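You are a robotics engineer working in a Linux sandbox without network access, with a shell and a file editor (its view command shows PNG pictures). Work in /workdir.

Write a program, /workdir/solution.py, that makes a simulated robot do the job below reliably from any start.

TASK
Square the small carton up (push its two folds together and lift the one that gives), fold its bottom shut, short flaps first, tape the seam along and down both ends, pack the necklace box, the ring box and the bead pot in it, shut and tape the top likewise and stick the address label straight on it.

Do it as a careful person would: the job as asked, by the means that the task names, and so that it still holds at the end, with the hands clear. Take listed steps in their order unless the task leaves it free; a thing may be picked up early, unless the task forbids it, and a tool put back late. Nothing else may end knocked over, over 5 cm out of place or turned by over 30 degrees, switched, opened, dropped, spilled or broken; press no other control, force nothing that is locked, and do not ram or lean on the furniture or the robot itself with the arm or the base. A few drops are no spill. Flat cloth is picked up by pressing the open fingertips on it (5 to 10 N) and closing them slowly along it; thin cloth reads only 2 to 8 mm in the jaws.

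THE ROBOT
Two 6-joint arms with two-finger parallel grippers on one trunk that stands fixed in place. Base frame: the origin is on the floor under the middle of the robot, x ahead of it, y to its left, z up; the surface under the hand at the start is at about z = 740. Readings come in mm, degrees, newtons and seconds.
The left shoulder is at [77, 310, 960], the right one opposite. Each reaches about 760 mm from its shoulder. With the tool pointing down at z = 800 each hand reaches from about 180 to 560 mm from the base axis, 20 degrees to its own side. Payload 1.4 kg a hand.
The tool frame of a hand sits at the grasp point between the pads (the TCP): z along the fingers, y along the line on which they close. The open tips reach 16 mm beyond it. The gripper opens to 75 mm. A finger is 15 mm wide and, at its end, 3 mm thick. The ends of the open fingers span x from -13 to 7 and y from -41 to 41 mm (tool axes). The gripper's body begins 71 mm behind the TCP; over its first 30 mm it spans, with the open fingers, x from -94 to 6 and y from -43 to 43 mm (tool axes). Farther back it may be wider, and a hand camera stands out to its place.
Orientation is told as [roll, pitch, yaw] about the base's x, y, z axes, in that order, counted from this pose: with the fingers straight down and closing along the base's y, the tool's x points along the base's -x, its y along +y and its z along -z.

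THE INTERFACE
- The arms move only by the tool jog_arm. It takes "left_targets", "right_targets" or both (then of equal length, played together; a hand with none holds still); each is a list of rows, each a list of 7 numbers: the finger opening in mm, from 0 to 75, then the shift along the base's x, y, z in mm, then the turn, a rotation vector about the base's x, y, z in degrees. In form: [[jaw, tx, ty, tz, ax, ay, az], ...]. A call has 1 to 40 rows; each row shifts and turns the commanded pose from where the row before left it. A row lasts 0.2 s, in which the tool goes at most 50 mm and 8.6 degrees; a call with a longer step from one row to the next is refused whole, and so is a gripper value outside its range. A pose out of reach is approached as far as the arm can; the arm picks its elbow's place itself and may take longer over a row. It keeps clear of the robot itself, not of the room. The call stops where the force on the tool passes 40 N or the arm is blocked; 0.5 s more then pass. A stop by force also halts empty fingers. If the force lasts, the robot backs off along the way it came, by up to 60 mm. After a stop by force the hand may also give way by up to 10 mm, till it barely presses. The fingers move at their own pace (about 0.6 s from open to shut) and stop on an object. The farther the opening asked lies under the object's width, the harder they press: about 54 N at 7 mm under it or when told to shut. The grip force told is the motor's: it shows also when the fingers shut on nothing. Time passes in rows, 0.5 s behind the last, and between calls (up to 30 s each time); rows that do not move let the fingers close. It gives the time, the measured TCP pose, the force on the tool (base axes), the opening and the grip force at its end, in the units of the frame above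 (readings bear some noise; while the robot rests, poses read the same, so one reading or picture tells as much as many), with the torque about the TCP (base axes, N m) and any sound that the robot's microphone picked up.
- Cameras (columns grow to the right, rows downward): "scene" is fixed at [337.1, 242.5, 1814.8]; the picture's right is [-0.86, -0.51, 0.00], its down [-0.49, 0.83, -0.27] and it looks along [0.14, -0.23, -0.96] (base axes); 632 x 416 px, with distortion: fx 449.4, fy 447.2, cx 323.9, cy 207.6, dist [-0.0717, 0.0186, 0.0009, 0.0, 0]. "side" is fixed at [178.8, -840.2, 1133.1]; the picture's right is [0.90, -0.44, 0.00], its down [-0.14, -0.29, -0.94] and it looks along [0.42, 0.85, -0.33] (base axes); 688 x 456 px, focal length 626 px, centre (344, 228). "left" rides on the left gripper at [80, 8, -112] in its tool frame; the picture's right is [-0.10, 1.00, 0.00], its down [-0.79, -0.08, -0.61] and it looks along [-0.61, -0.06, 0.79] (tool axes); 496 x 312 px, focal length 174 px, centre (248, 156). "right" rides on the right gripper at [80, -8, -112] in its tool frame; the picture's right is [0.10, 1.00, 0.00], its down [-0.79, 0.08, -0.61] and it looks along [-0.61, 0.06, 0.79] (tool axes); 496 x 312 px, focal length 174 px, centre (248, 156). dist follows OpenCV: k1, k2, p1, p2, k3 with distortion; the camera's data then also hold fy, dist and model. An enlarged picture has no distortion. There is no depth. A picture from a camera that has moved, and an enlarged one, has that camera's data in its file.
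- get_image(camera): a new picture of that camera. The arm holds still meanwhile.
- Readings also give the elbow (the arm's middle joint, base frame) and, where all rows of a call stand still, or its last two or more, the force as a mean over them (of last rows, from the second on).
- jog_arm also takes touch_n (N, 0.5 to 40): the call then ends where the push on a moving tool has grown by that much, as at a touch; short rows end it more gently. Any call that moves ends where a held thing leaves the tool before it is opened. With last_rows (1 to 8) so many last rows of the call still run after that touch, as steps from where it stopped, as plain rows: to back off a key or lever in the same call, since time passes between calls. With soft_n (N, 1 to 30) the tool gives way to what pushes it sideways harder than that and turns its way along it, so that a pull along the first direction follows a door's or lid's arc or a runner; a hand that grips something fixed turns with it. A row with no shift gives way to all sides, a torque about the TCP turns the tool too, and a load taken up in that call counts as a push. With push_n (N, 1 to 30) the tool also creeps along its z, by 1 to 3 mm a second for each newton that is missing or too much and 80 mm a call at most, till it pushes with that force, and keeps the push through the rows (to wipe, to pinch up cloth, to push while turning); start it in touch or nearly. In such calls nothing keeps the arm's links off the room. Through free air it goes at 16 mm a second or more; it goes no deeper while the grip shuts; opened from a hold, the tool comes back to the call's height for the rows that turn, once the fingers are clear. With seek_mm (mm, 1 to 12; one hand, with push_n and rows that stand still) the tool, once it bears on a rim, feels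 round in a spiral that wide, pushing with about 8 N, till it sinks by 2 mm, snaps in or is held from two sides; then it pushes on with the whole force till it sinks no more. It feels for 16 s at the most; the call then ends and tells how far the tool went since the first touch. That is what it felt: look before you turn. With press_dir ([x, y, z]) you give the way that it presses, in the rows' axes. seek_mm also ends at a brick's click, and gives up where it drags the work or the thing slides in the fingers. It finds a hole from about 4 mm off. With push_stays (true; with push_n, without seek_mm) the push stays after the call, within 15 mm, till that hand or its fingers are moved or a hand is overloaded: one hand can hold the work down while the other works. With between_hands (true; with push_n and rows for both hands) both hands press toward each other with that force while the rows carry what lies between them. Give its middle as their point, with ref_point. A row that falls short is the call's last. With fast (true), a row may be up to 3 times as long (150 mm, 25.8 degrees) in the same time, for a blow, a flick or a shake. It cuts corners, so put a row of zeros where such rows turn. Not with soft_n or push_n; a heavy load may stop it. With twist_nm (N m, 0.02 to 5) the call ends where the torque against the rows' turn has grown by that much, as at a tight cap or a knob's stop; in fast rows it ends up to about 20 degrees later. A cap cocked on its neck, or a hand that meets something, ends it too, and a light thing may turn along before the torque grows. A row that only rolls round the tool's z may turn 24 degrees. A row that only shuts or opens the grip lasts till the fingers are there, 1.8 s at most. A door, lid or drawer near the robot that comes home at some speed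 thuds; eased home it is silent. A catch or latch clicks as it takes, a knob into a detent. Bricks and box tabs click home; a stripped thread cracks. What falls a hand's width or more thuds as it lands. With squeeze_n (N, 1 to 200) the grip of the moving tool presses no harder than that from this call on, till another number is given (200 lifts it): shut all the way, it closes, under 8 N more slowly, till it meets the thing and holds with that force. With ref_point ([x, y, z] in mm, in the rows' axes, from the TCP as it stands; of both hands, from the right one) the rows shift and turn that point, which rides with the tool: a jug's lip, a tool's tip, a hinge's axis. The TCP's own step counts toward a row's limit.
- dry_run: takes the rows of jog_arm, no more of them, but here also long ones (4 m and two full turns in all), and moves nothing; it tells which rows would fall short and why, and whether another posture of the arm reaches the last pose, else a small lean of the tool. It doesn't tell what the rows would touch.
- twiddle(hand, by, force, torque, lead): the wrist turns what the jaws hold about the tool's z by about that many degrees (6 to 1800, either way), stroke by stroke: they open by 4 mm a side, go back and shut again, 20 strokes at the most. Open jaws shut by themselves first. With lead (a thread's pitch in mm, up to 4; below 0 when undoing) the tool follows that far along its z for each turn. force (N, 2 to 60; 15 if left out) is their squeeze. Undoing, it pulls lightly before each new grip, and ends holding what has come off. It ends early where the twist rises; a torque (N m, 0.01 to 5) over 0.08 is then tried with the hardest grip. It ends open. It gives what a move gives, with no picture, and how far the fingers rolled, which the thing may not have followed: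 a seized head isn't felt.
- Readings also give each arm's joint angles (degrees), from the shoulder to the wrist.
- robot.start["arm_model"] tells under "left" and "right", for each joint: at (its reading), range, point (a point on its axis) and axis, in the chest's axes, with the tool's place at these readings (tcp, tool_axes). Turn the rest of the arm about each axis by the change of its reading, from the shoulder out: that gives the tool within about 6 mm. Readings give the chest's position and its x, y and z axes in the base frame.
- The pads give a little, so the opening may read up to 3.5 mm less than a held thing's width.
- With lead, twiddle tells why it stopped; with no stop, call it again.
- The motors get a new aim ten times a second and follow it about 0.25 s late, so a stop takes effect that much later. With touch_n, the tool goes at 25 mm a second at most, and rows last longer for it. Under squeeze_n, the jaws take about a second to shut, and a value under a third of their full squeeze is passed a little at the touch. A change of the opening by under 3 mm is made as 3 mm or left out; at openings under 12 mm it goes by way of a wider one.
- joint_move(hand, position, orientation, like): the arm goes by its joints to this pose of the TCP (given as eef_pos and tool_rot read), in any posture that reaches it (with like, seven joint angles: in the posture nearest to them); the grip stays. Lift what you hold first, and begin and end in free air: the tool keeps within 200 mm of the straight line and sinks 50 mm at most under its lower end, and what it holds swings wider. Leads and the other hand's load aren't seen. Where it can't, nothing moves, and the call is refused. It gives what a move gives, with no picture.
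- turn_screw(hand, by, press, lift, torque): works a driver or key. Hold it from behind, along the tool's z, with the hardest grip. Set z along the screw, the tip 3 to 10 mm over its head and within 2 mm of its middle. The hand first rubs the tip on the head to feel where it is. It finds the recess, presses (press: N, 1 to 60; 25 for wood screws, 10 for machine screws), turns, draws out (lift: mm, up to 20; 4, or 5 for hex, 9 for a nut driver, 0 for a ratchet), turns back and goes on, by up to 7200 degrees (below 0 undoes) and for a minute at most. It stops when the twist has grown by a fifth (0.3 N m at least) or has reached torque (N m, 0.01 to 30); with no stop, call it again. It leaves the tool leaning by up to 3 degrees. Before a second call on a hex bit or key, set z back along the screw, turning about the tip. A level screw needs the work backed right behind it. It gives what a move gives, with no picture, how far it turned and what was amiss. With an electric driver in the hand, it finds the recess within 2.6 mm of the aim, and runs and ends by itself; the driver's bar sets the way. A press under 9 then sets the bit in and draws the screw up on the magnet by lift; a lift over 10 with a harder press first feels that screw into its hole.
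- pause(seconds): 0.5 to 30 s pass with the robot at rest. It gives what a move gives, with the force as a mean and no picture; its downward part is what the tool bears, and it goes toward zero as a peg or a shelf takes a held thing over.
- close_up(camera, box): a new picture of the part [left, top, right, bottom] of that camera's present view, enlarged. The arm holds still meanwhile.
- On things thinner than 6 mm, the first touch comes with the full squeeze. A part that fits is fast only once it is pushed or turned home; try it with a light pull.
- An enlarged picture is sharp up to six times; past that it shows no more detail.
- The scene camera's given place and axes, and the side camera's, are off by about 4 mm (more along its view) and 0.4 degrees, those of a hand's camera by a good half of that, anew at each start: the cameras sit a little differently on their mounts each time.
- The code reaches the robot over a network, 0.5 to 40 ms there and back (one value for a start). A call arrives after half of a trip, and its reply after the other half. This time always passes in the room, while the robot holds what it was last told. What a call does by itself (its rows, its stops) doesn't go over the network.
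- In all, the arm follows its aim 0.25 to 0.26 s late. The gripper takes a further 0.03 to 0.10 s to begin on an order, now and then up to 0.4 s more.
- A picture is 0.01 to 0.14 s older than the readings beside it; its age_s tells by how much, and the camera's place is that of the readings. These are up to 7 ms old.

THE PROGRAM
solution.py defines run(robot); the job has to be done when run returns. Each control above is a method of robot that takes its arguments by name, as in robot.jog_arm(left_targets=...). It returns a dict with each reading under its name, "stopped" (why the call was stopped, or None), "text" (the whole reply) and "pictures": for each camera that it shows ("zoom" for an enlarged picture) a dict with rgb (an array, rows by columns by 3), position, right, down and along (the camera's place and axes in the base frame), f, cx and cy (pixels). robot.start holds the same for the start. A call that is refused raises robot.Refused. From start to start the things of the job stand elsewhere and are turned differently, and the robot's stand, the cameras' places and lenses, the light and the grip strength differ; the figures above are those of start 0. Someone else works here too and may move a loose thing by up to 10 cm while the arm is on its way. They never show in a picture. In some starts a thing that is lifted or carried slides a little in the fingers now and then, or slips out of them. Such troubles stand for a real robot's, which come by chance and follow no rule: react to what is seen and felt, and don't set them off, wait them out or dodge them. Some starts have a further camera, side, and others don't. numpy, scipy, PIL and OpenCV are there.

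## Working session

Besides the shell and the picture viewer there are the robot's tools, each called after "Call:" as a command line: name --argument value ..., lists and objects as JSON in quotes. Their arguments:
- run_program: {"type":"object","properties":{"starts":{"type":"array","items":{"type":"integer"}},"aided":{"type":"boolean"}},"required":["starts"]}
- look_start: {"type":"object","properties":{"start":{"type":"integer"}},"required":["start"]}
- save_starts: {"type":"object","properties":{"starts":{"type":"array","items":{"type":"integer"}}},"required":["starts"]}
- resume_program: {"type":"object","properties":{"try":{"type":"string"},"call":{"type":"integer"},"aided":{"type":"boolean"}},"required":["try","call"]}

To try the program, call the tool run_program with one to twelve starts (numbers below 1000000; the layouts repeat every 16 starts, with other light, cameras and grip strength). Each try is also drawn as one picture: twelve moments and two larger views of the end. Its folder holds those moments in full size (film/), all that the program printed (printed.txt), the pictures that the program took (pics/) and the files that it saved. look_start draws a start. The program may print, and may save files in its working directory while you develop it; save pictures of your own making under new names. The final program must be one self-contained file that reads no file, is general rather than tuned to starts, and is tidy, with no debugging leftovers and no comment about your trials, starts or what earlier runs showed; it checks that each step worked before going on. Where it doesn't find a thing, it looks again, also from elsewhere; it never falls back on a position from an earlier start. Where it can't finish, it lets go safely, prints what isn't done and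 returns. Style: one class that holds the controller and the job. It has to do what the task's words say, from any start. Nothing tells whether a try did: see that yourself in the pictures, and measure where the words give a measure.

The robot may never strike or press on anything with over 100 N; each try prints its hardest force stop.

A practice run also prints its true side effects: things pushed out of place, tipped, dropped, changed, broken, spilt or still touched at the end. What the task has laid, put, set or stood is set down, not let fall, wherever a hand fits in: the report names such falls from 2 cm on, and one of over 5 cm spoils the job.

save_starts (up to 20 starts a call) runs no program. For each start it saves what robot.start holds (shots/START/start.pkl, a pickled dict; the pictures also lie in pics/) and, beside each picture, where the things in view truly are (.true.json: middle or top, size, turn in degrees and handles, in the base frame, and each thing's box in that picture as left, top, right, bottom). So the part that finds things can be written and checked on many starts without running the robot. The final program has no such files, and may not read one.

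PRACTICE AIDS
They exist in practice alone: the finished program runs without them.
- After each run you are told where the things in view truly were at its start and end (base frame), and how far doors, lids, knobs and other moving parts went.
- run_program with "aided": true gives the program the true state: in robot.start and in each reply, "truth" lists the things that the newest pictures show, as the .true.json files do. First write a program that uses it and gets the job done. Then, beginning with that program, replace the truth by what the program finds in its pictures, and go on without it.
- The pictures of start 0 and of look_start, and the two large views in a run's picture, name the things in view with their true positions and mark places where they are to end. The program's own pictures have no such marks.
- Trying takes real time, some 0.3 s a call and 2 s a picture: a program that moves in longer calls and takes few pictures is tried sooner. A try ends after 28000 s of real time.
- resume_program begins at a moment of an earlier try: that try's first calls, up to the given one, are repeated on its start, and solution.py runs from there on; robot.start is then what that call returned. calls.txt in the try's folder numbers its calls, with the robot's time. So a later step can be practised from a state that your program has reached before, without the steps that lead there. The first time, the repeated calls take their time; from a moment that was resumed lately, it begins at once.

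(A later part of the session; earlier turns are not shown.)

Call:
resume_program --try "112_start58" --call 106 --aided true

```text
start 58: the program ran to its end; ended at 495 s after 190 calls; force stops 1, the hardest at 40 N; side effects: none; picture: runs/125_start58/film.png
truly, at the start (base frame, mm): small carton middle [475.0, -180.0, 742.0], turned -90.0 degrees; necklace box middle [601.0, -38.0, 753.0], turned 9.0 degrees; small carton inside top [430.0, -180.0, 813.0], turned -90.0 degrees; ring box middle [441.0, 187.0, 758.0], turned -140.0 degrees; bead pot middle [342.0, 143.0, 767.0], turned -43.0 degrees; address label middle [588.0, 80.0, 815.0], turned -90.0 degrees; small carton front bottom flap middle [389.0, -180.0, 742.0], turned to 0.0 degrees (shut 90.0, open 0.0); small carton left bottom flap middle [393.0, -150.0, 748.0], turned to 0.0 degrees (shut 90.0, open 0.0); small carton back bottom flap middle [389.0, -320.0, 751.0], turned to 0.0 degrees (shut 90.0, open 0.0); small carton right bottom flap middle [392.0, -350.0, 744.0], turned to -0.0 degrees (shut 90.0, open 0.0); small carton left wall middle [475.0, -150.0, 748.0], turned to 2.0 degrees (shut 90.0, open 0.0); small carton back wall middle [475.0, -320.0, 751.0], turned to 178.0 degrees (shut 90.0, open 0.0); small carton right wall middle [475.0, -350.0, 744.0], turned to 2.0 degrees (shut 90.0, open 0.0); small carton left top flap middle [557.0, -150.0, 748.0], turned to 0.0 degrees (shut 90.0, open 0.0); small carton front top flap middle [561.0, -180.0, 742.0], turned to 0.0 degrees (shut 90.0, open 0.0); small carton back top flap middle [561.0, -320.0, 751.0], turned to 0.0 degrees (shut 90.0, open 0.0)
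truly, at the end (base frame, mm): small carton middle [396.0, -211.0, 861.0], turned -54.0 degrees; necklace box middle [392.0, 282.0, 753.0], turned 9.0 degrees; small carton inside top [454.0, -169.0, 906.0], turned -54.0 degrees; ring box middle [441.0, 187.0, 758.0], turned -140.0 degrees; bead pot middle [342.0, 143.0, 767.0], turned -43.0 degrees; address label middle [588.0, 80.0, 815.0], turned -90.0 degrees; small carton front bottom flap middle [396.0, -211.0, 948.0], turned to 0.5 degrees (shut 90.0, open 0.0); red tape gun middle [502.0, -562.0, 769.0], turned 30.0 degrees; small carton right bottom flap middle [498.0, -227.0, 922.0], turned to 67.0 degrees (shut 90.0, open 0.0); small carton right wall middle [516.0, -254.0, 861.0], turned to 87.2 degrees (shut 90.0, open 0.0); small carton front top flap middle [396.0, -211.0, 775.0], turned to 1.0 degrees (shut 90.0, open 0.0)
truly, parts that move: small carton front bottom flap turns from 90 (shut) to 0 (open) degrees: 0 at the start, -2.1 to 2.2 on the way, 0.5 at the end; small carton left bottom flap turns from 90 (shut) to 0 (open) degrees: 0 at the start, 0 to 130.4 on the way, 82.4 at the end; small carton back bottom flap turns from 90 (shut) to 0 (open) degrees: 0 at the start, -21.8 to 0.1 on the way, -5.4 at the end; small carton right bottom flap turns from 90 (shut) to 0 (open) degrees: -0 at the start, -0 to 123.3 on the way, 67 at the end; small carton left wall turns from 90 (shut) to 0 (open) degrees: 2 at the start, 2 to 135 on the way, 87.2 at the end; small carton back wall turns from 90 (shut) to 0 (open) degrees: 178 at the start, 45 to 178 on the way, 92.8 at the end; small carton right wall turns from 90 (shut) to 0 (open) degrees: 2 at the start, 2 to 135 on the way, 87.2 at the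 end; small carton left top flap turns from 90 (shut) to 0 (open) degrees: 0 at the start, 0 to 0 on the way, 0 at the end
```

```bash
cd /workdir && cut -c1-230 runs/125_start58/log.txt | sed 's/ F \[[^]]*\]//g; s/lag [0-9]* [0-9]*//g' | head -70
```

```text
STEP #106 215s square the carton up
confirm 0
flat 328.19
span 23 304.6
   m#122 0.02 [ 450 -163  -81   90    8    0    0    0    0    0] [ 451.6 -168.2  -79.9] wall 79.5 bot 0 1 1 0 top 0 0 0 0
STEP #123 256s stand the carton with its bottom up
confirm 0
   m#133 0.13 [ 473 -168  -54    0  -25    0    0    0   -3    0] [ 474.7 -160.3  -61.8] wall 65.7 bot 0 1 1 -5 top 0 0 2 0
STEP #134 283s fold the bottom's right flap
confirm 0
#139 [  8   1 122] [-7 -1] -1 wall 67.9 bot 0 0 1 -5 l [-120  -14  157] [5 0 2] [1 0 1] 0  r [ 92  21 248] [-9  7 26] [3 1 1] 36 
#141 [ 13  -3 121] [-8  0] -2 wall 70.6 bot 0 10 1 -5 l [-104  -13  156] [3 1 1] [1 0 0] 0  r [ 81  21 247] [-6  7 18] [3 1 1] 36 
#143 [ 17  -8 121] [-6  0] -1 wall 73.6 bot 0 31 1 -7 l [-98 -13 159] [9 1 4] [ 1 -1  0] 0  r [ 59  21 239] [-17   7  10] [2 3 2] 36 
#145 [ 36 -11 121] [-3  0] -1 wall 75.3 bot 0 14 1 -8 l [-77 -13 175] [30  1 20] [ 1 -6  1] 0  r [ 18   2 210] [-49 -12 -16] [-4 10  3] 36 
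#147 [ 36 -11 121] [-2  0] -1 wall 75.3 bot 0 14 1 -8 l [-77 -13 175] [30  1 20] [ 1 -6  1] 0  r [  5  -1 200] [-52 -15 -22] [-6 11  3] 36 
#149 [ 36 -11 121] [-2  0] -1 wall 75.3 bot 0 14 1 -8 l [-78 -13 174] [29  1 20] [ 1 -6  1] 0  r [ -4  -5 186] [-48 -19 -28] [-6 11  3] 36 
#151 [ 36 -11 121] [-2  0] -1 wall 75.3 bot 0 14 1 -8 l [-85 -14 168] [22  0 14] [ 0 -5  1] 0  r [ -7  -7 173] [-41 -21 -29] [-7  9  2] 36 
#153 [ 36 -11 121] [-2  0] -1 wall 75.3 bot 0 14 1 -8 l [-94 -14 160] [12  0  6] [ 1 -2  1] 0  r [ -5  -7 158] [-32 -21 -30] [-6  8  1] 36 
#155 [ 36 -11 121] [-2  0] -1 wall 75.3 bot 0 14 1 -8 l [-102  -14  155] [5 0 1] [1 0 0] 0  r [  3  -6 146] [-22 -20 -27] [-6  5  0] 36 
#157 [ 36 -11 121] [-2  0] -1 wall 75.3 bot 0 14 1 -8 l [-102  -14  155] [5 0 1] [1 0 1] 0  r [ 14   1 141] [-12 -13 -16] [-4  3  0] 36 
#159 [ 38 -10 121] [-2  0] -1 wall 75.9 bot 0 14 1 -8 l [-102  -14  155] [5 0 1] [1 0 0] 0  r [ 23   4 139] [ -8 -10  -5] [-3  2 -1] 36 
#161 [ 43  -5 121] [-2  0] -1 wall 78.6 bot 0 14 1 -8 l [-102  -14  155] [5 0 1] [1 0 1] 0  r [ 43   7 137] [ 5 -7  5] [-2 -1 -2] 36 
#163 [ 41  -4 122] [-3  0] -1 wall 76.8 bot 0 14 2 -8 l [-115  -14  151] [ 3  0 -4] [1 1 0] 0  r [ 23  14 143] [-12   0  -1] [0 3 1] 36 
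#165 [ 41  -4 121] [-3  0] -1 wall 76.8 bot 0 14 2 -8 l [-116  -14  150] [ 3  0 -4] [1 1 0] 0  r [ 17  14 159] [-12   0  -4] [0 3 1] 36 
#167 [ 41  -4 121] [-3  0] -1 wall 76.8 bot 0 14 2 -8 l [-116  -14  150] [ 3  0 -4] [1 1 0] 0  r [ 17  15 178] [-13   1  -4] [0 3 1] 36 
#169 [ 41  -4 121] [-3  0] -1 wall 76.8 bot 0 14 2 -8 l [-116  -14  151] [ 3  0 -4] [1 1 0] 0  r [ 25  14 197] [-13   0  -3] [0 3 1] 36 
#171 [ 41  -4 121] [-3  0] -1 wall 76.8 bot 0 14 2 -8 l [-116  -14  151] [ 3  0 -4] [1 1 0] 0  r [ 37  15 215] [-13   1   1] [0 3 1] 36 
#173 [ 41  -4 121] [-3  0] -1 wall 76.8 bot 0 14 2 -8 l [-116  -13  214] [ 3  1 -5] [1 1 0] 0  r [ 46  16 269] [-13   2   1] [0 3 1] 36 
   flaps [ 496.7 -199.6  -51.5    0.   -12.8    0.    16.     0.    -3.     0. ] against [ 496.7 -199.6  -51.5    0.   -12.8    0.    70.     0.    -3.     0. ]
   m#176 0.13 [ 496 -198  -51    0  -13    0   16    0   -3    0] [ 494.3 -196.3  -54.5] wall 76.8 bot 0 14 2 -8 top 0 0 0 1
STEP #177 325s stand the carton with its bottom up
confirm 0
   flaps [ 470.4 -171.2  -53.2    0.   -17.2    0.    12.     0.    -3.     0. ] against [ 470.4 -171.2  -53.2    0.   -17.2    0.     0.     0.    -3.     0. ]
   m#187 0.15 [ 471 -172  -53    0  -17    0   12    0   -3    0] [ 471.4 -168.9  -58.1] wall 74.4 bot 0 14 1 -5 top 0 0 2 1
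STEP #188 346s fold the bottom's right flap
confirm 0
#193 [  4  -2 121] [-7 -1] 0 wall 74.4 bot 0 14 1 -5 l [-122  -12  158] [3 2 3] [1 0 1] 0  r [ 89  15 219] [-12   1  -3] [0 3 1] 36 
#195 [ 10  -3 123] [-4  1] 0 wall 78.4 bot 0 19 1 -5 l [-105  -13  156] [1 1 1] [1 0 1] 0  r [ 75  14 224] [-11   0  -4] [0 3 1] 36 
#197 [  9  -1 124] [3 3] 0 wall 87.5 bot 0 31 1 -5 l [-103  -13  157] [4 1 2] [1 0 0] 0  r [ 61  16 223] [-15   2  -5] [0 3 1] 36 
#199 [  7   0 123] [7 1] 0 wall 93.5 bot 0 40 0 -5 l [-103  -14  157] [4 0 3] [1 0 0] 0  r [ 52  14 216] [-14   0 -10] [-1  3  1] 36 
#201 [  7   0 121] [8 0] 0 wall 94.0 bot 0 52 -1 -5 l [-102  -14  157] [4 0 3] [1 0 0] 0  r [ 40  13 211] [-17  -1 -11] [-1  4  2] 36 
#203 [  7   0 121] [8 0] 0 wall 94.0 bot 0 61 -2 -5 l [-103  -14  157] [4 0 2] [1 0 0] 0  r [ 35  13 205] [-9 -1 -9] [-1  3  1] 36 
#205 [  6   1 121] [8 0] 0 wall 93.1 bot 0 74 -2 -5 l [-103  -13  157] [3 1 3] [1 0 0] 0  r [ 27  13 194] [-7 -1 -7] [-1  2  1] 36 
#207 [  6   0 121] [9 0] 0 wall 92.6 bot 0 92 -2 -5 l [-104  -14  156] [2 0 1] [1 0 0] 0  r [ 17  11 176] [-10  -3 -11] [-2  3  1] 36 
#209 [  6   0 121] [9 0] 0 wall 92.6 bot 0 104 -2 -5 l [-105  -14  155] [2 0 0] [1 1 0] 0  r [ 16   9 162] [ -9  -5 -10] [-2  2  1] 36 
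#211 [  6   0 121] [9 0] 0 wall 92.6 bot 0 114 -2 -5 l [-105  -14  155] [2 0 0] [1 1 0] 0  r [ 19  10 152] [-6 -4 -5] [-1  2  0] 36 
#213 [  7   0 121] [8 0] 0 wall 92.6 bot 0 123 -2 -5 l [-105  -14  155] [2 0 0] [1 1 0] 0  r [ 27  10 142] [-4 -4 -3] [-1  1 -1] 36 
#215 [ 22   4 121] [2 0] 0 wall 87.8 bot 0 123 0 -5 l [-105  -14  155] [2 0 0] [1 1 0] 0  r [ 42  14 141] [4 0 8] [ 0 -1 -1] 36 
#217 [ 32   4 121] [2 0] 0 wall 87.2 bot 0 91 0 -5 l [-115  -14  151] [ 3  0 -3] [1 1 0] 0  r [ 22  15 146] [-13   1   1] [0 3 1] 36 
#219 [ 32   4 121] [2 0] 0 wall 87.2 bot 0 67 0 -5 l [-115  -14  151] [ 3  0 -3] [1 1 0] 0  r [ 17  14 159] [-12   0  -4] [0 3 1] 36 
#221 [ 32   4 121] [2 0] 0 wall 87.2 bot 0 67 0 -5 l [-115  -14  151] [ 3  0 -3] [1 1 0] 0  r [ 17  14 179] [-13   0  -3] [0 3 1] 36 
#223 [ 32   4 121] [2 0] 0 wall 87.2 bot 0 67 0 -5 l [-115  -14  151] [ 3  0 -3] [1 1 0] 0  r [ 23  16 200] [-14   2   0] [0 3 1] 36 
#225 [ 32   4 121] [2 0] 0 wall 87.2 bot 0 67 0 -5 l [-115  -14  151] [ 3  0 -3] [1 1 0] 0  r [ 37  15 215] [-14   1   1] [0 2 1] 36 
#227 [ 31   4 121] [2 0] 0 wall 87.2 bot 0 67 0 -5 l [-115  -13  213] [ 4  1 -7] [1 1 0] 0  r [ 45  14 271] [-13   0   3] [0 2 1] 36 
   m#230 0.11 [ 491 -189  -52    0   -2    0   70    0   -3    0] [ 492.5 -193.3  -51.9] wall 87.2 bot 0 67 0 -5 top 0 0 1 1
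STEP #231 389s slide the carton to where it can fold the bottom's left flap
confirm 0
   m#241 0.12 [ 448 -172  -59    0   -5    0   70    0   -3    0] [ 449.4 -176.   -59.9] wall 85.2 bot 0 67 0 -5 top 0 0 1 1
STEP #242 421s fold the bottom's left flap
confirm 0
#247 [  6  -2 121] [-3  0] 0 wall 85.2 bot 0 67 0 -5 l [-99 -14 229] [ 5  0 -1] [1 1 0] 36  r [111  13 158] [-13  -1   3] [0 3 1] 0 
#249 [ -1   0 121] [-2  0] 0 wall 85.2 bot 6 67 0 -5 l [-92 -14 233] [-3  0 -4] [1 1 0] 36  r [100  12 153] [-7 -2 -2] [0 2 1] 0 
#251 [ -3   0 121] [-1  0] 0 wall 87.4 bot 17 67 0 -5 l [-83 -15 231] [-4 -1 -5] [0 2 0] 36  r [ 97  13 153] [-9 -1 -2] [0 2 1] 0 
#253 [-11  -1 121] [4 0] 0 wall 92.1 bot 38 67 0 -5 l [-71 -15 223] [ -2  -1 -12] [1 2 0] 36  r [ 89  13 152] [-17  -1  -2] [0 3 1] 0 
#255 [-11  -1 121] [4 0] 0 wall 92.1 bot 50 67 0 -5 l [-63 -15 215] [ -3  -1 -15] [0 3 0] 36  r [ 89  13 152] [-17  -1  -2] [0 3 1] 0 
#257 [-11  -1 121] [4 0] 0 wall 92.2 bot 68 67 0 -5 l [-54 -14 201] [ -7   0 -21] [0 4 0] 36  r [ 89  13 152] [-17  -1  -2] [0 3 1] 0 
#259 [-11  -1 121] [4 0] 0 wall 92.2 bot 82 67 0 -5 l [-49 -14 189] [-13   0 -21] [0 5 0] 36  r [ 90  13 153] [-17  -1  -2] [0 3 1] 0 
#261 [-10  -2 121] [3 0] 0 wall 92.3 bot 100 67 0 -5 l [-45 -14 172] [-15   0 -25] [0 6 0] 36  r [ 91  13 152] [-16  -1  -2] [0 3 1] 0 
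#263 [-10  -2 121] [3 0] 0 wall 92.2 bot 114 67 0 -5 l [-43 -13 155] [-15   1 -25] [0 5 0] 36  r [ 92  13 154] [-14  -1  -1] [0 3 1] 0 
#265 [-10  -2 121] [3 0] 0 wall 92.2 bot 126 67 0 -5 l [-46 -15 141] [-17  -1 -24] [0 6 0] 36  r [ 92  13 154] [-14  -1   0] [0 3 1] 0 
```

```bash
cd /workdir; ls; wc -l src/*; ls runs | tail -5; df -h . | tail -1
```

```text
__pycache__
ck
dev
last.sh
lg.sh
log.txt
mk.sh
old
pics
pics.sh
res.sh
runs
shots
solution.py
src
start0
tools
view
   210 src/00_head.py
    99 src/05_sight.py
   132 src/06_things.py
   232 src/10_motion.py
   269 src/20_look.py
   116 src/30_goods.py
   144 src/40_square.py
   211 src/50_carton.py
    63 src/55_pack.py
   180 src/60_tape.py
   114 src/70_label.py
   102 src/80_job.py
   114 src/90_dev.py
  1986 total
121_start60
122_start60
123_start60
124_start60
125_start58
/dev/vda        252G  5.6G   76G   7% /
```

```bash
cd /workdir; cat src/00_head.py src/05_sight.py
```

```text
"""Squares a carton up, shuts and tapes its bottom, packs it, shuts and tapes its top and labels it.

Units are mm, degrees and newtons, in the robot's base frame as the scene camera sees it.
"""
import re
from collections import Counter, namedtuple
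from functools import partial
from itertools import product

import cv2
import numpy as np
from scipy.optimize import least_squares
from scipy.spatial.transform import Rotation

X, Y, Z = np.eye(3)
NONE = np.zeros(3)
TABLE = 740.0
DOWN = np.diag([-1.0, 1.0, -1.0])           # tool axes with the fingers straight down
TIP = np.array([0.0, 0.0, 16.0])            # the fingertips in the tool's frame
TIPS = np.array(list(product((-8, 7), (-3, 3), (16,))), float)     # their corners, when they are shut
NIB = np.array([-8.0, -37.5, 16.0])         # the corner of an open finger that catches the flat carton's fold
LENS = np.array([80.0, 0.0, -112.0])        # a hand's camera in the tool's frame
SIDE = {"left": 1, "right": -1}
OTHER = {"left": "right", "right": "left"}

# The arms: link lengths, joint ranges and joint stiffness (N m / rad).
UPPER, FORE, LINK = 264.0, np.hypot(245, 60), 74.0
BEND = np.degrees(np.arctan2(60, 245))
HAND = np.array([44.0, 0.0, 166.3])
RANGE = np.array([[-148, 173], [-88, 118], [2, 175], [-88, 88], [2, 178], [-118, 118]], float)
STIFF = np.array([80.0, 80.0, 80.0, 10.0, 10.0, 10.0])
LAG = 105.0         # how far a command may lie beyond the tool without the arm's being taken for blocked
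# How far an arm may differ from its readings: six joint zeros, its base's place and its camera's place.
SKEW_SPREAD = np.array([0.7, 0.4, 0.5, 2.5, 1.5, 3.0, 15, 12, 4, 2.5, 2.5, 2.5])

# Where a hand is wanted: TCP, tool axes, opening, and the force and the torque about the TCP that it exerts.
Way = namedtuple("Way", "p R jaw force torque")
# A block: its middle, its axes and half of its size.
Block = namedtuple("Block", "p R half")
# A picture: the camera, three colour maps (logarithms, 0 on the table top) and where the robot hides nothing.
View = namedtuple("View", "p R f centre red yellow light free")

TRUNK = Block(np.zeros(3), np.eye(3), np.array([182.0, 600, 892]))          # what the robot keeps its hands out of
BULK = np.array([(0, 0, 16), *product((6, -94), (-43, 43), (-71, -101)), *product((-14, -74), (-30, 30), (-195,)),
                 *product((80,), (-15, 15), (-112,))], float)               # the hand's outermost points


class Trouble(Exception):
    """A step has failed."""


# -------------------------------------------------------------------- geometry

def vec(*values):
    return np.array(values, float)


def norm(v):
    return np.linalg.norm(v, axis=-1)


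def unit(v):
    return v / norm(v)


def sin(degrees):
    return np.sin(np.radians(degrees))


def cos(degrees):
    return np.cos(np.radians(degrees))


def heading(v):
    return np.degrees(np.arctan2(v[1], v[0]))


def level(degrees):
    """The level direction with this heading."""
    return vec(cos(degrees), sin(degrees), 0)


def nearest(angle, to, period=360):
    return to + (angle - to + period / 2) % period - period / 2


def turn(axis, degrees=1.0):
    """The matrix of a turn about an axis, or of a rotation vector in degrees."""
    return cv2.Rodrigues(np.radians(np.asarray(axis, float) * degrees))[0]


def turn_vector(R):
    return np.degrees(Rotation.from_matrix(R).as_rotvec())


def axes(z, x):
    """Tool axes with the fingers along z and the camera's side towards x."""
    z = unit(z)
    x = unit(x - z * (x @ z))
    return np.column_stack([x, np.cross(z, x), z])


def grid(xs, ys, zs):
    return np.array(list(product(xs, ys, zs)), float)


def grown(points, by):
    return (points[:, None] + grid(*[(-by, by)] * 3)).reshape(-1, 3)


def corners(block, grow=0.0):
    return block.p + (grid(*[(-1, 1)] * 3) * (block.half + grow)) @ block.R.T


def around(points, yaw):
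    """The upright block, turned by yaw, that holds some points."""
    R = turn(Z, yaw)
    low, high = (points @ R).min(axis=0), (points @ R).max(axis=0)
    return Block(R @ (low + high) / 2, R, (high - low) / 2)


def outside(points, block):
    """How far the nearest of some points lies outside a block (below 0: inside)."""
    beyond = np.abs((points - block.p) @ block.R) - block.half
    return (norm(np.maximum(beyond, 0)) + np.minimum(beyond.max(axis=1), 0)).min()


# -------------------------------------------------------------------- the arms

def joints_for(hand, p, R):
    """The joint angles for a tool pose."""
    side = SIDE[hand]
    wrist = p - R @ HAND - vec(60, 300 * side, 960)
    swing = heading(wrist)
    local = turn(Z, -swing) @ R
    pitch = np.degrees(np.arctan2(-local[2, 2], local[0, 2]))
    yaw = np.degrees(np.arcsin(np.clip(local[1, 2], -1, 1)))
    rest = (turn(Y, pitch) @ turn(Z, yaw)).T @ local
    roll = np.degrees(np.arctan2(rest[2, 1], rest[1, 1]))
    out, up = np.hypot(*wrist[:2]) - 20 - LINK * cos(pitch), wrist[2] + LINK * sin(pitch)
    elbow = np.degrees(np.arccos(np.clip((out ** 2 + up ** 2 - UPPER ** 2 - FORE ** 2) / (2 * UPPER * FORE), -1, 1)))
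    shoulder = np.degrees(np.arctan2(out, up) - np.arctan2(FORE * sin(elbow), UPPER + FORE * cos(elbow)))
    return vec(-side * swing, shoulder, elbow + BEND, pitch - (shoulder + elbow + BEND - 90), 90 + side * yaw, -side * roll)


def chain(hand, q):
    """Points on the six joints' axes, those axes, the TCP and the tool axes at some joint angles."""
    side = SIDE[hand]
    base, R1 = vec(60, 300 * side, 960), turn(Z, -side * q[0])
    shoulder = base + R1 @ vec(20, 0, 0)
    elbow = shoulder + R1 @ turn(Y, q[1]) @ vec(0, 0, UPPER)
    R3 = R1 @ turn(Y, q[1] + q[2] - 90)
    fourth = elbow + R3 @ vec(245, 0, 60)
    R4 = R3 @ turn(Y, q[3])
    wrist = fourth + R4 @ vec(LINK, 0, 0)
    R = R4 @ turn(Z, side * (q[4] - 90)) @ turn(X, -side * q[5]) @ turn(Y, 90)
    points = np.array([base, shoulder, elbow, fourth, wrist, wrist])
    hinges = np.array([-side * Z, R1[:, 1], R1[:, 1], R1[:, 1], side * R4[:, 2], -side * R[:, 2]])
    return points, hinges, wrist + R @ HAND, R


def leeway(hand, q):
    """About how many degrees a posture keeps from the joints' ends, a stretched elbow and the robot's trunk."""
    points, _, p, R = chain(hand, q)
    trunk = min(outside(p + BULK @ R.T, TRUNK), outside(points[3:5], TRUNK) - 30)
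    return min((q - RANGE[:, 0]).min(), (RANGE[:, 1] - q).min(), (q[2] - BEND - 12) / 2, trunk / 2.5)


def spine(hand, q):
    """Points along the middle of an arm, from the shoulder into the hand."""
    points, _, p, R = chain(hand, q)
    knots = [*points[1:5], p + R @ vec(0, 0, -86)]
    return np.vstack([np.linspace(a, b, count) for a, b, count in zip(knots, knots[1:], (8, 12, 4, 5))])


def hand_parts(jaw):
    """The fingers, the gripper's body, its motor and the camera as convex parts in the tool's frame."""
    sections = ((-8, 16, 3), (-25, -5, 7), (-60, -35, 15), (-100, -52, 24), (-94, -71, 24))
    fingers = [np.vstack([grid((7, x / 2, x), (s * jaw / 2, s * (jaw / 2 + thick)), (z,)) for x, z, thick in sections])
               for s in (1, -1)]
    return fingers + [grid(range(-94, 7, 20), (-43, -14, 14, 43), (-71, -101)), grid((-14, -74), (-30, 30), (-130, -166, -195)),
                      grid((10, 40, 68, 92), (-20, 20), (-100, -124))]


def wrist_motor(hand, p, R):
    """Points of the motor that stands out from the wrist at a tool pose."""
    wrist = p - R @ HAND
    aside = level(heading(wrist - vec(60, 300 * SIDE[hand], 0)) + 90)
    out = unit(np.cross(R[:, 2], aside))
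    return wrist + grid((50, 100), (-27, 27), (-27, 27)) @ np.array([out, aside, np.cross(out, aside)])


def touch(point, R, jaw=0.0, push=NONE, at=TIP):
    """The way that brings the tool's point `at` to a point and pushes there."""
    lever = R @ at
    return Way(point - lever, R, jaw, np.asarray(push, float), np.cross(lever, push) / 1000)


def grasp_axes(side, tilt=0.0, lean=0.0):
    """Tool axes for a grip from above with the camera on a side; a tilt takes the hand away from that side."""
    R = axes(-Z, side)
    return turn(R[:, 0], lean) @ turn(R[:, 1], tilt) @ R


def between(a, b, share):
    R = turn(turn_vector(b.R @ a.R.T), share) @ a.R
    return Way(a.p + (b.p - a.p) * share, R, b.jaw, a.force + (b.force - a.force) * share,
               a.torque + (b.torque - a.torque) * share)


# -------------------------------------------------------------------- pictures

def project(view, points):
    local = (points - view.p) @ view.R
    return local[..., :2] / np.maximum(local[..., 2:], 5) * view.f + view.centre


def on_level(view, pixel, z=TABLE):
    """The point at a height that a pixel shows."""
    ray = view.R @ vec(*(pixel - view.centre) / view.f, 1)
    return view.p + ray * (z - view.p[2]) / ray[2]


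def nudged(view, change):
    """The same picture, as taken by a camera that is shifted and turned."""
    return view._replace(p=view.p + change[:3], R=turn(change[3:]) @ view.R)


def sample(view, image, points):
    """The values of an image at a sheet of points in the room."""
    where = (project(view, points) - 0.5).astype(np.float32)
    return cv2.remap(image.astype(np.float32), where[..., 0], where[..., 1], cv2.INTER_LINEAR)


def silhouette(view, parts, window=None, fine=1):
    """The share of each pixel that convex parts cover; the window is (left, top, columns, rows, pixel size)."""
    left, top, columns, rows, size = window or (0, 0, *view.light.shape[::-1], 1)
    canvas = np.zeros((rows * fine, columns * fine), np.uint8)
    for part in parts:
        points = np.clip((project(view, part) - (left, top)) * fine / size - 0.5, -8000, 8000)
        cv2.fillConvexPoly(canvas, cv2.convexHull(np.round(points * 16).astype(np.int32)), 255, cv2.LINE_8, 4)
    return cv2.resize(canvas, (columns, rows), interpolation=cv2.INTER_AREA).astype(np.float32) / 255


def search(sight, shape, guess, yaws, region):
    """The pose, within a region of the table, at which a shape covers a mask best."""
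    view, mask, known = sight
    rows, columns = np.array(mask.shape) // 2
    evidence = cv2.resize((mask * known + 0.3 * ~known).astype(np.float32), (columns, rows), interpolation=cv2.INTER_AREA)
    allowed = silhouette(view, region, (0, 0, columns, rows, 2)) > 0
    anchor = project(view, vec(*guess[:2], TABLE))
    best = (-np.inf, guess)
    for yaw in yaws:
        parts = shape([*guess[:2], yaw, *guess[3:]])
        radius = min(int(np.abs(project(view, np.vstack(parts)) - anchor).max() / 2) + 5, columns)
        cover = silhouette(view, parts, (*(anchor - 2 * radius - 1), 2 * radius + 1, 2 * radius + 1, 2))
        rim = cv2.dilate(cover, np.ones((7, 7))) - cover
        score = cv2.filter2D(evidence, -1, cover / (cover.sum() + 1) - 0.5 * rim / (rim.sum() + 1), borderType=cv2.BORDER_CONSTANT)
        _, top, _, pixel = cv2.minMaxLoc(np.where(allowed, score, -1))
        if top > best[0]:
            best = (top, [*on_level(view, 2 * vec(*pixel) + 1)[:2], yaw, *guess[3:]])
    return vec(*best[1])


def fit(sights, shape, guess, spread, blurs=(7, 4, 2, 1, 1), moved=lambda view, x: view):
    """Fit the silhouette of shape(x) to masks; a sight is a view, a mask and where that mask can be trusted.

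    Those numbers of x that have no spread are kept. Gives x, its information matrix, and the share of the silhouette that is wrong
    or could not be seen."""
    guess, spread = np.array(guess, float), np.maximum(np.pad(spread, (0, len(guess) - len(spread))), 1e-6)
    crops = []
    for view, mask, known in sights:
        points = project(view, np.vstack(shape(guess)))
        extent = np.ptp(points, axis=0).max()
        low = np.maximum(points.min(axis=0) - 0.25 * extent - 6, 0).astype(int)
        high = np.minimum(points.max(axis=0) + 0.25 * extent + 6, mask.shape[::-1]).astype(int)
        size = max(1, round((high - low).max() / 220))
        columns, rows = (high - low) // size
        if min(columns, rows) > 8:
            cut = np.s_[low[1]:low[1] + rows * size, low[0]:low[0] + columns * size]
            crops.append((view, (*low, columns, rows, size), *(
                cv2.resize(image[cut].astype(np.float32), (columns, rows), interpolation=cv2.INTER_AREA)
                for image in (mask * known, known))))
    if not crops:
        return guess, np.diag(spread ** -2), 1.0

    def misfit(x, blur):
        parts = shape(x)
        return np.concatenate([
            cv2.GaussianBlur(silhouette(moved(view, x), parts, window, 4) * known - mask, (0, 0), blur)
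            [::blur, ::blur].ravel() for view, window, mask, known in crops]) * blur ** 1.5

    x, free = guess.copy(), spread > 1e-5
    for blur in blurs:
        for _ in range(3):
            miss, steps = misfit(x, blur), spread * 0.02 * (blur + 1)
            slopes = np.column_stack([misfit(x + step, blur) - misfit(x - step, blur) if step.max() > 1e-5 else 0 * miss
                                      for step in np.diag(steps)]) / (2 * steps)
            information = slopes.T @ slopes + np.diag(spread ** -2)
            x -= free * np.linalg.solve(information, slopes.T @ miss + (x - guess) / spread ** 2)
    wrong = seen = whole = 0.0
    for view, window, mask, known in crops:
        cover = silhouette(moved(view, x), shape(x), window, 4)
        close = cv2.blur(cover, (max(window[2:4]) // 10,) * 2) > 0.01
        wrong += np.abs(cover * known - mask)[close].sum()
        seen, whole = seen + (cover * known).sum(), whole + cover.sum()
    return x, information, wrong / seen if seen > 0.3 * whole > 0 else 1.0
```

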